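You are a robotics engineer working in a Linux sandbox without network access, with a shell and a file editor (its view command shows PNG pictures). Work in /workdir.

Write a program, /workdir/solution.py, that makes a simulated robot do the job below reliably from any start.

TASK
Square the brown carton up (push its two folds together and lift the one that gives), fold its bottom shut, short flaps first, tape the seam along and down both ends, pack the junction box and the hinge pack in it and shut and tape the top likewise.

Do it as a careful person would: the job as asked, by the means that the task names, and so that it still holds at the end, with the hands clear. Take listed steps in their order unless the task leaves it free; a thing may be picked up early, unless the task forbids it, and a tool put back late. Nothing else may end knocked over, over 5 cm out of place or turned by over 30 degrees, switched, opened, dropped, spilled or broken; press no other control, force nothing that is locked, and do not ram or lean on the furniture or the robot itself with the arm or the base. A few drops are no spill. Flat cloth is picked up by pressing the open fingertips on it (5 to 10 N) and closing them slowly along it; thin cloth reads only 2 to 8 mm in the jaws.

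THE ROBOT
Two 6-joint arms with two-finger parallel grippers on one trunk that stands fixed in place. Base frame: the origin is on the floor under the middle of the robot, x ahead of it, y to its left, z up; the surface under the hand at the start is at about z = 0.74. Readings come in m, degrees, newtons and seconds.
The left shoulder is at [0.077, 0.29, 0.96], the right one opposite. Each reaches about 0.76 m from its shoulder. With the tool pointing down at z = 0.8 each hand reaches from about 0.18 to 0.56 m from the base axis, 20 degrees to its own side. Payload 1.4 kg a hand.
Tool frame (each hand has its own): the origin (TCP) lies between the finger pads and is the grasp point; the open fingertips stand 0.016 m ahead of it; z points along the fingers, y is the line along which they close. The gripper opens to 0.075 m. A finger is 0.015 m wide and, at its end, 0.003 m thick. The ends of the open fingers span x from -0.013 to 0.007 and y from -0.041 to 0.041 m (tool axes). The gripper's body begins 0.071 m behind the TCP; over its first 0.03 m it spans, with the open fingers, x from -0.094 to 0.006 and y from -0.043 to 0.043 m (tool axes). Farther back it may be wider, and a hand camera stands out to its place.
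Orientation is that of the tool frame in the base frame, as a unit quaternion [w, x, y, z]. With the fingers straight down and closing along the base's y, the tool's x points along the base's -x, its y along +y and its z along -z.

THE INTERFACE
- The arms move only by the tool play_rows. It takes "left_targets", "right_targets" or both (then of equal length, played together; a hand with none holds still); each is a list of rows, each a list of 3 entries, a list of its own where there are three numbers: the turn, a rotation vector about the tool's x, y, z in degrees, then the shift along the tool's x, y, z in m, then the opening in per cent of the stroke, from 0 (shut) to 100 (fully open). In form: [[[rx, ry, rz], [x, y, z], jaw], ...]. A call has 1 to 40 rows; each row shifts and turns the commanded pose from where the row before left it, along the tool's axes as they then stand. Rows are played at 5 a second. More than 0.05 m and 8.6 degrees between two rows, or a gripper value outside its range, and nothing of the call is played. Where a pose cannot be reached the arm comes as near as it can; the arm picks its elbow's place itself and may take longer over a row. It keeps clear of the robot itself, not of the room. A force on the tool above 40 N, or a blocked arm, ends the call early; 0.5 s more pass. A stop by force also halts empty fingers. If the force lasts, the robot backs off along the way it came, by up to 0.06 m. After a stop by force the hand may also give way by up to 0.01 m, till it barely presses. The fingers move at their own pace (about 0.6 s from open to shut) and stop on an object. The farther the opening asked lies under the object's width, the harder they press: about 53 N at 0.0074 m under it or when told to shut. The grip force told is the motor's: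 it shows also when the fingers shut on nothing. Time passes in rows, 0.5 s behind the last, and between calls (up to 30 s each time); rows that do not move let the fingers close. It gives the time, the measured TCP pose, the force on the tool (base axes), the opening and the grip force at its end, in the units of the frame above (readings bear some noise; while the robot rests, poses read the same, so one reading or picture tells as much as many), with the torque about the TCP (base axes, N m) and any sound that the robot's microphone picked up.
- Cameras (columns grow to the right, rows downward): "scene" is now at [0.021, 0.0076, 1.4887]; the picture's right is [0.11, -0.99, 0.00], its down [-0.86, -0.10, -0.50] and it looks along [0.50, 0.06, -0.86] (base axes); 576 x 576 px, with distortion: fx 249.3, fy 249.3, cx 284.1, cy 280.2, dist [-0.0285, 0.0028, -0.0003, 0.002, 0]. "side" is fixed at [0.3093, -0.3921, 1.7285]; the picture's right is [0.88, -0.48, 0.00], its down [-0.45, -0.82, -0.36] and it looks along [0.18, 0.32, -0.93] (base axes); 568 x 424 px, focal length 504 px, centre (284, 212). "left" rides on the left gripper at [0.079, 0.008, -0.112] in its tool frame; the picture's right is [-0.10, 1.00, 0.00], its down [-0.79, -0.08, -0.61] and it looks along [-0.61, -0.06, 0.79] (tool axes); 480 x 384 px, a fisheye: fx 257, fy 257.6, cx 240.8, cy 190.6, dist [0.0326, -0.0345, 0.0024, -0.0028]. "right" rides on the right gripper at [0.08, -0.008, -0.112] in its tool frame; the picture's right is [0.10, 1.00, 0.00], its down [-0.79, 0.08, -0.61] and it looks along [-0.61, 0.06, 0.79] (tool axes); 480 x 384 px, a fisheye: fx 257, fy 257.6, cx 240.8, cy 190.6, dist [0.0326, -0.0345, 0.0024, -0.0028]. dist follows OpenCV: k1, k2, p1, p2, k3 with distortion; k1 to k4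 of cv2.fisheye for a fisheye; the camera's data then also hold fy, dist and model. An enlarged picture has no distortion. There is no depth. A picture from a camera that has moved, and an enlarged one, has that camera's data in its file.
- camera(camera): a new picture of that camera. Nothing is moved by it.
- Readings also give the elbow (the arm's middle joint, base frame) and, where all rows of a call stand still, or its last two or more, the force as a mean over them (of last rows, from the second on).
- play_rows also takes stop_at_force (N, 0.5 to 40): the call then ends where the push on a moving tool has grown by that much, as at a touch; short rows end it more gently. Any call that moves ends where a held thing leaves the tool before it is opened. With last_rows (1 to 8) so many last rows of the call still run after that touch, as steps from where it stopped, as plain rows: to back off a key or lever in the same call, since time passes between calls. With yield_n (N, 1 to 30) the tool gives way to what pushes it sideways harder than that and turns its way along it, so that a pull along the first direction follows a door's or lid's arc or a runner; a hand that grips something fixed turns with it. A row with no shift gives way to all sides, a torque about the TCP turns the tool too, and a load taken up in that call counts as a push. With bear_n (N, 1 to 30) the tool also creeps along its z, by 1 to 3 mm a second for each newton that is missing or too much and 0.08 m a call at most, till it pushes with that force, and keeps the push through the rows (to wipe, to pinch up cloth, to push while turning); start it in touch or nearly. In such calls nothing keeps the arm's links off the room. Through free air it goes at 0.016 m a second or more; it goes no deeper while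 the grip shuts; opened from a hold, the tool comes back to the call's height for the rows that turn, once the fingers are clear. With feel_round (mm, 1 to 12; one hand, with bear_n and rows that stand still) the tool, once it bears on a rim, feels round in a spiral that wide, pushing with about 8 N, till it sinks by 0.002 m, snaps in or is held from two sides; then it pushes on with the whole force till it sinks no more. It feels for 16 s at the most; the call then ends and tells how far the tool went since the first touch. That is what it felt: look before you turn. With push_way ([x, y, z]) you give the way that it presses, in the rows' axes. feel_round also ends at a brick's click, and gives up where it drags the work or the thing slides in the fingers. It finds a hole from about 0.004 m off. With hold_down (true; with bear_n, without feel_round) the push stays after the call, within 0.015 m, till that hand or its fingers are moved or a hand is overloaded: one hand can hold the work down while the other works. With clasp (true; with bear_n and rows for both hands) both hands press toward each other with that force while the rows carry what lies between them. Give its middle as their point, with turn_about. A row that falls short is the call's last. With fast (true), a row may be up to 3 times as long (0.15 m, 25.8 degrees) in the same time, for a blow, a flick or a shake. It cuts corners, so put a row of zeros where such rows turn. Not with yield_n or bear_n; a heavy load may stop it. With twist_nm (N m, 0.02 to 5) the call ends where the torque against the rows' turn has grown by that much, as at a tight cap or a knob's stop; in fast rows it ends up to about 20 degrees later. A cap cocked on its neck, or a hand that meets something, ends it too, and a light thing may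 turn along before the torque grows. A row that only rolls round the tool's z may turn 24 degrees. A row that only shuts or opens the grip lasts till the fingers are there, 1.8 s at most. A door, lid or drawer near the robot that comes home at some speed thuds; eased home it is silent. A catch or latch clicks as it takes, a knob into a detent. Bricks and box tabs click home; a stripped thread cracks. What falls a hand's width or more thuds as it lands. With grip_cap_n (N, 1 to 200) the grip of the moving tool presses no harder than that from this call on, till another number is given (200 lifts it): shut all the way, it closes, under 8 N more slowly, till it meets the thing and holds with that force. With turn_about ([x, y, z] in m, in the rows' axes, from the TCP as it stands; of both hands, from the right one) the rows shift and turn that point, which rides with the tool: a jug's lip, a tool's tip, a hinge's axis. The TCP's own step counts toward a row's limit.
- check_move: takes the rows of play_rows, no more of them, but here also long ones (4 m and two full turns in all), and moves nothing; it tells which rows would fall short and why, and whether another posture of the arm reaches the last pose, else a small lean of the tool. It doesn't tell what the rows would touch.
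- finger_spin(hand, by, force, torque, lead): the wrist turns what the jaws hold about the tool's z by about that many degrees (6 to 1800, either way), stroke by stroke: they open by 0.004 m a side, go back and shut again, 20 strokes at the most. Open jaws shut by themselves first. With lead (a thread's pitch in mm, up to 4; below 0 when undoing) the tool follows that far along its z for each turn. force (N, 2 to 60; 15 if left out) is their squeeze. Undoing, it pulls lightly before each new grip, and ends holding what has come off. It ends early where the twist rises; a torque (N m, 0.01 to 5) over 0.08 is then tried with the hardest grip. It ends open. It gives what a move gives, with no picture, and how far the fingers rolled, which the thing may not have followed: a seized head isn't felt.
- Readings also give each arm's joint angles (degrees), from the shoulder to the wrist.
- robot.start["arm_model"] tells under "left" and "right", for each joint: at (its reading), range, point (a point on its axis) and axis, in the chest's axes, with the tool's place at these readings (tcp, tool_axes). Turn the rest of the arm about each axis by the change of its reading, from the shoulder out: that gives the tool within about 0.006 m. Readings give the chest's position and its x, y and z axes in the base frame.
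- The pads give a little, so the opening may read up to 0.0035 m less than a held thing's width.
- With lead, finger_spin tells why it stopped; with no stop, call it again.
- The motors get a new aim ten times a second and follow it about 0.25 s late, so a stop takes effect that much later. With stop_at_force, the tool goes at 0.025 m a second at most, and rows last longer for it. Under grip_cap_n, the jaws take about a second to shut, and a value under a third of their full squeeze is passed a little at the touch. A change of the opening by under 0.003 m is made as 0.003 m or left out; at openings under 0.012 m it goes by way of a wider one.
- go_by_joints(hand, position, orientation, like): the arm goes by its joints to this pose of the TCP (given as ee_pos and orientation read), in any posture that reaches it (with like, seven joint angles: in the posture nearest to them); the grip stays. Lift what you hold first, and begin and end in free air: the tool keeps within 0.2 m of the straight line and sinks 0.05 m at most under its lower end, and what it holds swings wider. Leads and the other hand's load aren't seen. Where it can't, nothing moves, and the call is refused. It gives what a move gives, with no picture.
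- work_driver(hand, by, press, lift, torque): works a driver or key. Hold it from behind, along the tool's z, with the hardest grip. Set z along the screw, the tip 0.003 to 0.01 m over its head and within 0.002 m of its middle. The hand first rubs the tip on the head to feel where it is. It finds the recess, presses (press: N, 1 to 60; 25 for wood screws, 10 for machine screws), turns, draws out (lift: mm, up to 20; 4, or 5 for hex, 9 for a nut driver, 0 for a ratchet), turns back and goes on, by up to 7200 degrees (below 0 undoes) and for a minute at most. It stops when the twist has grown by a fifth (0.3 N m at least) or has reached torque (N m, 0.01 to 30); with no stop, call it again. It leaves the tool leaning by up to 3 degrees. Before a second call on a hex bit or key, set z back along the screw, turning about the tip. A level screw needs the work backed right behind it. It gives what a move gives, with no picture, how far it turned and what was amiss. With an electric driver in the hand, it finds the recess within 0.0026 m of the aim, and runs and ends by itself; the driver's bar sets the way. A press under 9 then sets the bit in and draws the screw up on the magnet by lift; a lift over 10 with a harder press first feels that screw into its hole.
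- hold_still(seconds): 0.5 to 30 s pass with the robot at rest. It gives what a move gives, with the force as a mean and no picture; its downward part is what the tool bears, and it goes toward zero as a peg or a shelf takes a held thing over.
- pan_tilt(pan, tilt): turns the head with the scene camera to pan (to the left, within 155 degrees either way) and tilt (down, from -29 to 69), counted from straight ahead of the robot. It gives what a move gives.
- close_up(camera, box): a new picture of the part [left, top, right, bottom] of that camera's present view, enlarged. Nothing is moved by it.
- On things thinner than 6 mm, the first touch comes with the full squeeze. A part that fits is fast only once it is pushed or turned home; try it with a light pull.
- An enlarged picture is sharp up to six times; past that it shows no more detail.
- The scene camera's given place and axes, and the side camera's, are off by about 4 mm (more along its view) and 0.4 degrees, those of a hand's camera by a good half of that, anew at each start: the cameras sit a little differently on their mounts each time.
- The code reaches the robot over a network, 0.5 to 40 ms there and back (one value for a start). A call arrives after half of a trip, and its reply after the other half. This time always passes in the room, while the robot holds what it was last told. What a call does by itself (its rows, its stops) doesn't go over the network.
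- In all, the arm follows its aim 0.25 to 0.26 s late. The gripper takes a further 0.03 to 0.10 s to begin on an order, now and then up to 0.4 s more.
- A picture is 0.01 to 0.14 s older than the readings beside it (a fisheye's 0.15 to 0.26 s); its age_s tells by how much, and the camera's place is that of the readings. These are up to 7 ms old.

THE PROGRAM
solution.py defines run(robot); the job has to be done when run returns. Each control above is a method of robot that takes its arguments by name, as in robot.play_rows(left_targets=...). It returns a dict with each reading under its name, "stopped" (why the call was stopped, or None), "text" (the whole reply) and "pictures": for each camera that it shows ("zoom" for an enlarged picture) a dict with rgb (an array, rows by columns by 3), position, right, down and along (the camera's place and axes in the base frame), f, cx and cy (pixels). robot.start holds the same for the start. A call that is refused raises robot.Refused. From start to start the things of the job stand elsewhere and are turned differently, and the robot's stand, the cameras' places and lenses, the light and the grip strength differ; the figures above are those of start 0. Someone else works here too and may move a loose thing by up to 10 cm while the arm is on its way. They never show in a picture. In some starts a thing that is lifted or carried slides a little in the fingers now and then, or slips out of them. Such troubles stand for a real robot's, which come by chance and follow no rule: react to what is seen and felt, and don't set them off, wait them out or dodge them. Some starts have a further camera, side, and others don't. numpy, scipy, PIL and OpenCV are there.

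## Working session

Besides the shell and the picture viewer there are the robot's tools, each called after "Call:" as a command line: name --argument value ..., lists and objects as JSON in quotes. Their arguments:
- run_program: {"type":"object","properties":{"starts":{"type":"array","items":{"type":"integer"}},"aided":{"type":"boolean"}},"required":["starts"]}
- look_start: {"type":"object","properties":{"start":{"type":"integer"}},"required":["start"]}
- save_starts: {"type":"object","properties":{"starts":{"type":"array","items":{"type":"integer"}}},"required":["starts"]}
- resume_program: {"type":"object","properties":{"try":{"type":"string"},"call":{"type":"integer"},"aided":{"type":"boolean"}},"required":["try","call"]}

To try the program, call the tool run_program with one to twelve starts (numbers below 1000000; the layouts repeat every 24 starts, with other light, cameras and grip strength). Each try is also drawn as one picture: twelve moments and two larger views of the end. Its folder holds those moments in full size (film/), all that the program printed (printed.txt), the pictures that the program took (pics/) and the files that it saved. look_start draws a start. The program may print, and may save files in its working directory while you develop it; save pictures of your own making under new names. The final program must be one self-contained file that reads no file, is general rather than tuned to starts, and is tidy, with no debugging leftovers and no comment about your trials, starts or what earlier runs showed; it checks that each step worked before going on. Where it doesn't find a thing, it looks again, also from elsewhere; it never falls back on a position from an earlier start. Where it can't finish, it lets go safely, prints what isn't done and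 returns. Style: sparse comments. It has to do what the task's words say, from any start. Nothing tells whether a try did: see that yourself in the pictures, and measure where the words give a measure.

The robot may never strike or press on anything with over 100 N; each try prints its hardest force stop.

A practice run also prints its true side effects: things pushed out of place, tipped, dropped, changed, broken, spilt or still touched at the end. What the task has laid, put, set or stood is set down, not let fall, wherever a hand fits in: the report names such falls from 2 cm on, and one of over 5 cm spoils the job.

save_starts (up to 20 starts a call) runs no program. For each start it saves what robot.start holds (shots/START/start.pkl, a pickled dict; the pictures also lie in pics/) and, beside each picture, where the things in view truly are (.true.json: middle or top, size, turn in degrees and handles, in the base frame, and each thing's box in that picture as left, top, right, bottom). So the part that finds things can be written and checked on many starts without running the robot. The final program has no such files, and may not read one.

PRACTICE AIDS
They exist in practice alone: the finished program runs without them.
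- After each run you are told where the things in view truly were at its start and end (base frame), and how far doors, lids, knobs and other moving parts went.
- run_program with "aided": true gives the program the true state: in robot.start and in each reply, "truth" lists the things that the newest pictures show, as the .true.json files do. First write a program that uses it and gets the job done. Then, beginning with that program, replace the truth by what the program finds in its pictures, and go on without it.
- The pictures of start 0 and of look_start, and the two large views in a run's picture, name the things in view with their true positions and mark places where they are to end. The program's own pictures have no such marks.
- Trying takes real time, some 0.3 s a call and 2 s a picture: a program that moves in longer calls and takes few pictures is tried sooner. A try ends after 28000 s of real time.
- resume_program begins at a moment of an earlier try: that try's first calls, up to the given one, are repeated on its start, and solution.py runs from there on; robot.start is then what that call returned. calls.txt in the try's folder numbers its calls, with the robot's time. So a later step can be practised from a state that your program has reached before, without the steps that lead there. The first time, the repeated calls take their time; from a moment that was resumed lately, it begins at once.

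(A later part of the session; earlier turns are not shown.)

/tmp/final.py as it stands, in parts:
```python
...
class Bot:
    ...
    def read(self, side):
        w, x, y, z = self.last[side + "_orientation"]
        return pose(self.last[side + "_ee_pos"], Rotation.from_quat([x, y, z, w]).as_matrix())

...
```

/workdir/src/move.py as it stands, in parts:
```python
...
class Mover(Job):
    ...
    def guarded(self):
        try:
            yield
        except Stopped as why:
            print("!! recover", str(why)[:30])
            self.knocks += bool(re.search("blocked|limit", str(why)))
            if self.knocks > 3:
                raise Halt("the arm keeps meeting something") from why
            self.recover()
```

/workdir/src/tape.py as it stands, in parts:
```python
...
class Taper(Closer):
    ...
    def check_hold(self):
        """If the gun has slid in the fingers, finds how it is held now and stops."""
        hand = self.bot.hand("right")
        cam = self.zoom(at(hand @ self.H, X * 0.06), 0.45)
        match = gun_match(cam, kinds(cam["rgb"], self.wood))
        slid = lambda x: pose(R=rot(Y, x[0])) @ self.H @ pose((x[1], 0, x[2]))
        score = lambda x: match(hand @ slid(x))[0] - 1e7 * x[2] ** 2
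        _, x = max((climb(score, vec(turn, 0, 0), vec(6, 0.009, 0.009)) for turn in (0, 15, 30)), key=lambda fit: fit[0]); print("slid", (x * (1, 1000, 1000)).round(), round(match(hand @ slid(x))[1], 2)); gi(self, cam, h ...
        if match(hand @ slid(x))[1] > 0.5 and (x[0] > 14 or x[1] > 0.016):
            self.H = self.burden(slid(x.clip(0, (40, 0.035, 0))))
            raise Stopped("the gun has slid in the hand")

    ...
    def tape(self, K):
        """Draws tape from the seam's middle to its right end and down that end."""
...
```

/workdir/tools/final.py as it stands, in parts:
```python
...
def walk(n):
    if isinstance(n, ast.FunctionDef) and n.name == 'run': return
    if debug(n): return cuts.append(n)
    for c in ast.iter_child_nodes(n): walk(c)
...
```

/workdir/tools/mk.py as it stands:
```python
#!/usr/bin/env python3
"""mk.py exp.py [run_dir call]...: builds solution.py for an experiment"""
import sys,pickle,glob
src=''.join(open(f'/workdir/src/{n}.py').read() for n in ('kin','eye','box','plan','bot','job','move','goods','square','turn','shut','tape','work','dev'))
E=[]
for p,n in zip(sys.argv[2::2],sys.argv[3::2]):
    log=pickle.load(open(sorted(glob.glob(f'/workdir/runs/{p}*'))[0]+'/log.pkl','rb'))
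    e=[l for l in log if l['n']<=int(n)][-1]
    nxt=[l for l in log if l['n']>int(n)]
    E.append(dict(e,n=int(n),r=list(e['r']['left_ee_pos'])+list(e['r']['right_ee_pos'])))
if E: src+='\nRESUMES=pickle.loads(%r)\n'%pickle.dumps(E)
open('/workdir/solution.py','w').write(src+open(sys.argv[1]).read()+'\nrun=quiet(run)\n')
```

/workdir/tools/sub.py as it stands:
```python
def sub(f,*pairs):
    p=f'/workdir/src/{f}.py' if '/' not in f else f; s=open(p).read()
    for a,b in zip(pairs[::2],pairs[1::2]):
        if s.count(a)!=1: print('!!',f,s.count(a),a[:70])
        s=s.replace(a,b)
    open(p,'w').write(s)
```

```bash
cd /workdir && python3 - <<'E'
exec(open('tools/sub.py').read())
sub('/workdir/src/tape.py','; gi(self, cam, hand, self.H, slid(x))','')
E
tail -22 tools/final.py; python3 tools/final.py; diff final_148.py solution.py | grep -c '^[<>]'
```

```text
walk(ast.parse(src))
lines = src.split('\n')
for n in sorted(cuts, key=lambda n: (-n.lineno, -n.col_offset)):
    head, tail = lines[n.lineno - 1][:n.col_offset], lines[n.end_lineno - 1][n.end_col_offset:]
    new = head.rstrip('; ') + tail if head.strip() else head + tail.lstrip('; ')
    lines[n.lineno - 1:n.end_lineno + isinstance(n, ast.FunctionDef)] = [new] if new.strip() else []
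out = re.sub(r'\n{4,}', '\n\n\n', '\n'.join(lines)).strip() + '\n'
tree = ast.parse(out)
open(sys.argv[1] if len(sys.argv) > 1 else '/workdir/solution.py', 'w').write(out)
for f in ast.walk(tree):
    if isinstance(f, ast.FunctionDef):
        names = [n for n in ast.walk(f) if isinstance(n, ast.Name)]
        un = ({n.id for n in names if isinstance(n.ctx, ast.Store)} | {a.arg for a in f.args.args}) - {n.id for n in names if isinstance(n.ctx, ast.Load)} - {'_', 'self'}
        if un: print('unused', f.name, un)
for name in set(re.findall(r'(?:def|class) (\w+)', out)) | set(re.findall(r'\b[A-Z][A-Z_]{2,}\b', out)) | set(re.findall(r'self\.(\w+)', out)):
    if len(re.findall(rf'\b{name}\b', out)) < 2 and f'cv2.{name}' not in out: print('once', name)
L = out.split('\n'); print(len(L), 'lines;', *[(w, sum(len(l) > w for l in L)) for w in (120, 140, 160, 180)], 'semicolons', [i + 1 for i, l in enumerate(L) if ';' in l and '"""' not in l])
import builtins
known = set(dir(builtins)) | {n.id for n in ast.walk(tree) if isinstance(n, ast.Name) and isinstance(n.ctx, ast.Store)} | {n.arg for n in ast.walk(tree) if isinstance(n, ast.arg)} | {n.name for n in ast.walk(tree) if isinstance(n, (ast.FunctionDef, ast.ClassDef, ast.ExceptHandler))} | {(a.asname or a.name) for n in ast.walk(tree) if isinstance(n, (ast.Import, ast.ImportFrom)) for a in n.names}
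print('undefined', {n.id for n in ast.walk(tree) if isinstance(n, ast.Name)} - known)
attrs = {n.attr for n in ast.walk(tree) if isinstance(n, ast.Attribute) and isinstance(n.value, ast.Name) and n.value.id == 'self'}
print('unknown attrs', attrs - known - {n.attr for n in ast.walk(tree) if isinstance(n, ast.Attribute) and isinstance(n.ctx, ast.Store)})
1989 lines; (120, 143) (140, 40) (160, 0) (180, 0) semicolons []
undefined set()
unknown attrs set()
99
```

```bash
cd /workdir && python3 - <<'E'
s=open('tools/final.py').read()
w="open(sys.argv[1] if len(sys.argv) > 1 else '/workdir/solution.py', 'w').write(out)\n"
s=s.replace(w,'')+"assert not {n.id for n in ast.walk(tree) if isinstance(n, ast.Name)} - known, 'NOT WRITTEN'\n"+w
open('tools/final.py','w').write(s)
E
python3 tools/final.py && rm -rf src_bak_155 final_156.py && cp -r src src_bak_157 && cp solution.py final_157.py; sed -n '/def check_hold/,/def tape(/p' solution.py; tail -12 runs/156_start207/calls.txt | cut -c1-150
```

```text
1989 lines; (120, 143) (140, 40) (160, 0) (180, 0) semicolons []
undefined set()
unknown attrs set()
    def check_hold(self):
        """If the gun has slid in the fingers, finds how it is held now and stops."""
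        hand = self.bot.hand("right")
        cam = self.zoom(at(hand @ self.H, X * 0.06), 0.45)
        match = gun_match(cam, kinds(cam["rgb"], self.wood))
        slid = lambda x: pose(R=rot(Y, x[0])) @ self.H @ pose((x[1], 0, x[2]))
        score = lambda x: match(hand @ slid(x))[0] - 1e7 * x[2] ** 2
        _, x = max((climb(score, vec(turn, 0, 0), vec(6, 0.009, 0.009)) for turn in (0, 15, 30)), key=lambda fit: fit[0])
        if match(hand @ slid(x))[1] > 0.5 and (x[0] > 14 or x[1] > 0.016):
            self.H = self.burden(slid(x.clip(0, (40, 0.035, 0))))
            raise Stopped("the gun has slid in the hand")

    def lay_gun(self):
        way = gun_way(shifted(self.gun_place, self.astray), self.H)
        self.carry_gun(shifted(way[-1], Z * 0.025))
        self.check_hold()
        self.bot.go("right", way[-1], speed=0.03, rest=1)
        self.lower_gun(way)
        self.G = self.gun_place

    def tape(self, K):
189 357.4 s play_rows
190 357.4 s close_up
191 358.8 s play_rows
192 362.4 s play_rows
193 363.1 s go_by_joints
194 363.9 s go_by_joints
195 364.6 s play_rows
196 366.2 s play_rows
197 366.9 s play_rows
198 368.2 s play_rows
199 371.7 s play_rows
200 375.4 s play_rows
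```

```bash
cd /workdir && python3 tools/mk.py exp/e59.py && cat exp/e59.py
```

```text
def run(robot):
    b,j=begin(robot)
    try:
        for name,step in j.steps():
            step(); print("DONE",name,b.robot.n,round(b.last["clock"]))
        j.stand_back(); j.see()
    except Halt as e: print('HALT',e); j.recover(); j.see()
    finally:
        robot.pan_tilt(pan=120,tilt=0)
```

Call:
run_program --starts '[214,203,207]' --aided true

```text
start 214: the program ran to its end; ended at 1088 s after 627 calls; force stops 0; side effects: none; picture: runs/157_start214/film.png
truly, at the start (base frame, m): brown carton middle [0.423, -0.138, 0.747], turned -38.0 degrees; junction box middle [0.473, 0.183, 0.766], turned 28.0 degrees; brown carton inside top [0.399, -0.169, 0.819], turned -38.0 degrees; hinge pack middle [0.608, 0.173, 0.762], turned -123.0 degrees; brown carton left bottom flap middle [0.352, -0.181, 0.753], turned to 0.0 degrees (shut 90.0, open 0.0); brown carton front bottom flap middle [0.373, -0.202, 0.747], turned to 0.0 degrees (shut 90.0, open 0.0); brown carton left wall middle [0.399, -0.119, 0.753], turned to 2.0 degrees (shut 90.0, open 0.0); brown carton left top flap middle [0.447, -0.058, 0.753], turned to 0.0 degrees (shut 90.0, open 0.0); brown carton front top flap middle [0.473, -0.074, 0.747], turned to 0.0 degrees (shut 90.0, open 0.0); brown carton back bottom flap middle [0.484, -0.288, 0.756], turned to 0.0 degrees (shut 90.0, open 0.0); brown carton back wall middle [0.533, -0.224, 0.756], turned to 178.0 degrees (shut 90.0, open 0.0); brown carton back top flap middle [0.583, -0.159, 0.756], turned to 0.0 degrees (shut 90.0, open 0.0); red tape gun middle [0.412, -0.466, 0.774], turned 1.0 degrees
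truly, at the end (base frame, m): brown carton middle [0.404, 0.022, 0.792], turned 72.0 degrees; junction box middle [0.426, -0.025, 0.773], turned 70.0 degrees; brown carton inside top [0.473, 0.0, 0.753], turned 72.0 degrees; hinge pack middle [0.495, -0.052, 0.769], turned -106.0 degrees; red tape gun middle [0.422, -0.473, 0.774], turned 1.0 degrees
truly, parts that move: brown carton left bottom flap turns from 90 (shut) to 0 (open) degrees: 0 at the start, 0 to 106.8 on the way, 89.7 at the end; brown carton front bottom flap turns from 90 (shut) to 0 (open) degrees: 0 at the start, -0.1 to 90.3 on the way, 90 at the end; brown carton left wall turns from 90 (shut) to 0 (open) degrees: 2 at the start, 2 to 135 on the way, 89.5 at the end; brown carton left top flap turns from 90 (shut) to 0 (open) degrees: 0 at the start, -2.7 to 106.6 on the way, 90 at the end; brown carton front top flap turns from 90 (shut) to 0 (open) degrees: 0 at the start, -5.3 to 90.4 on the way, 90.3 at the end; brown carton back bottom flap turns from 90 (shut) to 0 (open) degrees: 0 at the start, -38.2 to 90.4 on the way, 90 at the end; brown carton back wall turns from 90 (shut) to 0 (open) degrees: 178 at the start, 45 to 178 on the way, 90.5 at the end; brown carton back top flap turns from 90 (shut) to 0 (open) degrees: 0 at the start, -3.2 to 90.4 on the way, 90.3 at the end

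start 203: the program ran to its end; ended at 1090 s after 635 calls; force stops 0; side effects: none; picture: runs/157_start203/film.png
truly, at the start (base frame, m): brown carton middle [0.356, -0.25, 0.738], turned -115.0 degrees; junction box middle [0.441, 0.071, 0.757], turned -9.0 degrees; brown carton inside top [0.32, -0.233, 0.81], turned -115.0 degrees; hinge pack middle [0.548, 0.014, 0.753], turned 42.0 degrees; brown carton left wall middle [0.369, -0.223, 0.744], turned to 2.0 degrees (shut 90.0, open 0.0); brown carton back wall middle [0.297, -0.377, 0.747], turned to 178.0 degrees (shut 90.0, open 0.0); brown carton front bottom flap middle [0.283, -0.216, 0.738], turned to 0.0 degrees (shut 90.0, open 0.0); brown carton left bottom flap middle [0.299, -0.19, 0.744], turned to 0.0 degrees (shut 90.0, open 0.0); brown carton front top flap middle [0.43, -0.285, 0.738], turned to 0.0 degrees (shut 90.0, open 0.0); brown carton left top flap middle [0.439, -0.256, 0.744], turned to 0.0 degrees (shut 90.0, open 0.0); brown carton back bottom flap middle [0.223, -0.342, 0.747], turned to 0.0 degrees (shut 90.0, open 0.0); brown carton back top flap middle [0.37, -0.411, 0.747], turned to 0.0 degrees (shut 90.0, open 0.0); red tape gun middle [0.371, -0.604, 0.765], turned -24.0 degrees; leaflet middle [0.698, -0.281, 0.869], turned -107.0 degrees
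truly, at the end (base frame, m): brown carton middle [0.383, -0.022, 0.784], turned 80.0 degrees; junction box middle [0.409, -0.061, 0.764], turned 77.0 degrees; brown carton inside top [0.453, -0.035, 0.744], turned 80.0 degrees; hinge pack middle [0.485, -0.065, 0.76], turned 81.0 degrees; red tape gun middle [0.379, -0.619, 0.765], turned -25.0 degrees
truly, parts that move: brown carton left wall turns from 90 (shut) to 0 (open) degrees: 2 at the start, 2 to 135 on the way, 88.5 at the end; brown carton back wall turns from 90 (shut) to 0 (open) degrees: 178 at the start, 45 to 178 on the way, 91.5 at the end; brown carton front bottom flap turns from 90 (shut) to 0 (open) degrees: 0 at the start, -0.4 to 90.4 on the way, 90 at the end; brown carton left bottom flap turns from 90 (shut) to 0 (open) degrees: 0 at the start, 0 to 106.2 on the way, 89.7 at the end; brown carton front top flap turns from 90 (shut) to 0 (open) degrees: 0 at the start, -4.4 to 90.4 on the way, 90.3 at the end; brown carton left top flap turns from 90 (shut) to 0 (open) degrees: 0 at the start, -3.5 to 103.6 on the way, 90 at the end; brown carton back bottom flap turns from 90 (shut) to 0 (open) degrees: 0 at the start, -28.4 to 90.4 on the way, 90 at the end; brown carton back top flap turns from 90 (shut) to 0 (open) degrees: 0 at the start, -11.1 to 90.4 on the way, 90.3 at the end

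start 207: the program ran to its end; ended at 1124 s after 636 calls; force stops 0; side effects: none; picture: runs/157_start207/film.png
truly, at the start (base frame, m): brown carton middle [0.457, -0.243, 0.735], turned -87.0 degrees; junction box middle [0.48, 0.024, 0.754], turned 64.0 degrees; brown carton inside top [0.417, -0.245, 0.807], turned -87.0 degrees; hinge pack middle [0.594, 0.037, 0.75], turned 145.0 degrees; brown carton left bottom flap middle [0.378, -0.217, 0.741], turned to 0.0 degrees (shut 90.0, open 0.0); brown carton front bottom flap middle [0.376, -0.248, 0.735], turned to 0.0 degrees (shut 90.0, open 0.0); brown carton back bottom flap middle [0.384, -0.387, 0.744], turned to 0.0 degrees (shut 90.0, open 0.0); brown carton left wall middle [0.455, -0.213, 0.741], turned to 2.0 degrees (shut 90.0, open 0.0); brown carton back wall middle [0.465, -0.382, 0.744], turned to 178.0 degrees (shut 90.0, open 0.0); brown carton left top flap middle [0.532, -0.208, 0.741], turned to 0.0 degrees (shut 90.0, open 0.0); brown carton front top flap middle [0.538, -0.238, 0.735], turned to 0.0 degrees (shut 90.0, open 0.0); brown carton back top flap middle [0.546, -0.378, 0.744], turned to 0.0 degrees (shut 90.0, open 0.0)
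truly, at the end (base frame, m): brown carton middle [0.412, -0.02, 0.781], turned 75.0 degrees; junction box middle [0.436, -0.054, 0.761], turned -109.0 degrees; brown carton inside top [0.481, -0.039, 0.741], turned 75.0 degrees; hinge pack middle [0.509, -0.096, 0.757], turned -102.0 degrees; red tape gun middle [0.443, -0.614, 0.762], turned -14.0 degrees
truly, parts that move: brown carton left bottom flap turns from 90 (shut) to 0 (open) degrees: 0 at the start, 0 to 99.5 on the way, 89.7 at the end; brown carton front bottom flap turns from 90 (shut) to 0 (open) degrees: 0 at the start, 0 to 90.4 on the way, 90 at the end; brown carton back bottom flap turns from 90 (shut) to 0 (open) degrees: 0 at the start, -34.1 to 90.4 on the way, 90 at the end; brown carton left wall turns from 90 (shut) to 0 (open) degrees: 2 at the start, 2 to 135 on the way, 87.7 at the end; brown carton back wall turns from 90 (shut) to 0 (open) degrees: 178 at the start, 45 to 178 on the way, 92.3 at the end; brown carton left top flap turns from 90 (shut) to 0 (open) degrees: 0 at the start, -2.3 to 102.8 on the way, 90 at the end; brown carton front top flap turns from 90 (shut) to 0 (open) degrees: 0 at the start, -6.8 to 90.4 on the way, 90.3 at the end; brown carton back top flap turns from 90 (shut) to 0 (open) degrees: 0 at the start, -4.7 to 90.3 on the way, 90.3 at the end
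```

```bash
cd /workdir && for d in runs/157_*; do echo == $d; grep -E "^(slid|LOST|!!|HALT|DONE)|beside" $d/out.txt | sed 's/!! recover the gun has slid in the hand/SLID/; s/!! recover //; s/K .* roller//' | cut -c1-70 | tr '\n' '|' | tr -s ' '; echo; done; python3 tools/final.py; cmp solution.py final_157.py && echo same
```

```text
== runs/157_start203
DONE find the things 43 49|slide 21 {'left': ([-0.14, -0.09], 21), 'right': ([0.0, 0.09], 21)}|DONE square the carton 130 231|208 beside 174 -115 8 hat 71 34 93 F -2 0 -2 |slid [ 2. -13. 11.] 0.54|slid [ 2. -13. 7.] 0.28|289 beside 176 -119 14 hat 76 34 94 F 0 -1 -2 |slid [ 3. -15. 11.] 0.51|slid [ 7. -15. 8.] 0.32|DONE shut and tape the bottom 344 570|!! route left 3.5 -2|DONE turn the carton over 377 648|DONE pack the goods 415 729|!! again carton 0.77848727|488 beside 179 -55 10 hat 78 35 94 F -1 1 -3 |slid [ 3. -13. 11.] 0.52|!! route left 4.9 -2|!! route right 2.9 -2|577 beside 174 -59 -4 hat 73 36 91 F -1 1 -3 |slid [-4. -6. -3.] 0.54|DONE shut and tape the top 632 1084|
== runs/157_start207
DONE find the things 43 50|!! stopped stopped in row 1 (left hand): the held thing left the tool;|stopped in row 1 (left hand): |slide 18 {'left': ([-0.14, -0.09], 18), 'right': ([0.0, 0.09], 18)}|DONE square the carton 126 228|203 beside 176 -122 -35 hat 71 36 92 F -1 0 -3 |slid [ 0. -7. 4.] 0.55|slid [ 2. -8. 3.] 0.34|292 beside 180 -125 -75 hat 61 36 91 F 1 -2 -4 |slid [ -2. -11. 3.] 0.52|slid [ 0. -12. 4.] 0.29|DONE shut and tape the bottom 347 592|DONE turn the carton over 377 666|DONE pack the goods 415 746|!! route left 3.4 -1|489 beside 175 -57 -45 hat 70 36 92 F -1 1 -2 |slid [-1. -5. 5.] 0.57|!! att right 0.3|!! route left 4.1 -2|!! route right 4.4 -1|578 beside 176 -53 -49 hat 69 36 91 F -1 0 -2 |slid [-2. -8. 4.]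 0.55|DONE shut and tape the top 633 1117|
== runs/157_start214
DONE find the things 43 50|slide 21 {'left': ([-0.14, 0.03], 21), 'right': ([0.05, -0.09], 21)}|slide 7 {'left': ([-0.14, -0.06], 7), 'right': ([0.05, 0.09], 7)}|DONE square the carton 102 182|180 beside 177 -127 -25 hat 68 36 92 F 0 0 -2 |slid [ 0. -5. 5.] 0.53|slid [ 1. -13. 5.] 0.3|261 beside 181 -129 -2 hat 71 37 91 F 0 0 -2 |slid [-1. -7. 4.] 0.53|slid [ 0. -6. 5.] 0.3|DONE shut and tape the bottom 316 521|!! route left 2.0 0|DONE turn the carton over 349 603|DONE pack the goods 411 736|488 beside 180 -62 -30 hat 67 37 91 F 0 0 -3 |slid [-0. -5. 4.] 0.54|!! att left 0.34|!! att right 0.21|569 beside 177 -60 -34 hat 68 36 91 F 2 -3 -3 |slid [-0. -6. 4.] 0.53|DONE shut and tape the top 624 1082|
1989 lines; (120, 143) (140, 40) (160, 0) (180, 0) semicolons []
undefined set()
unknown attrs set()
same
```

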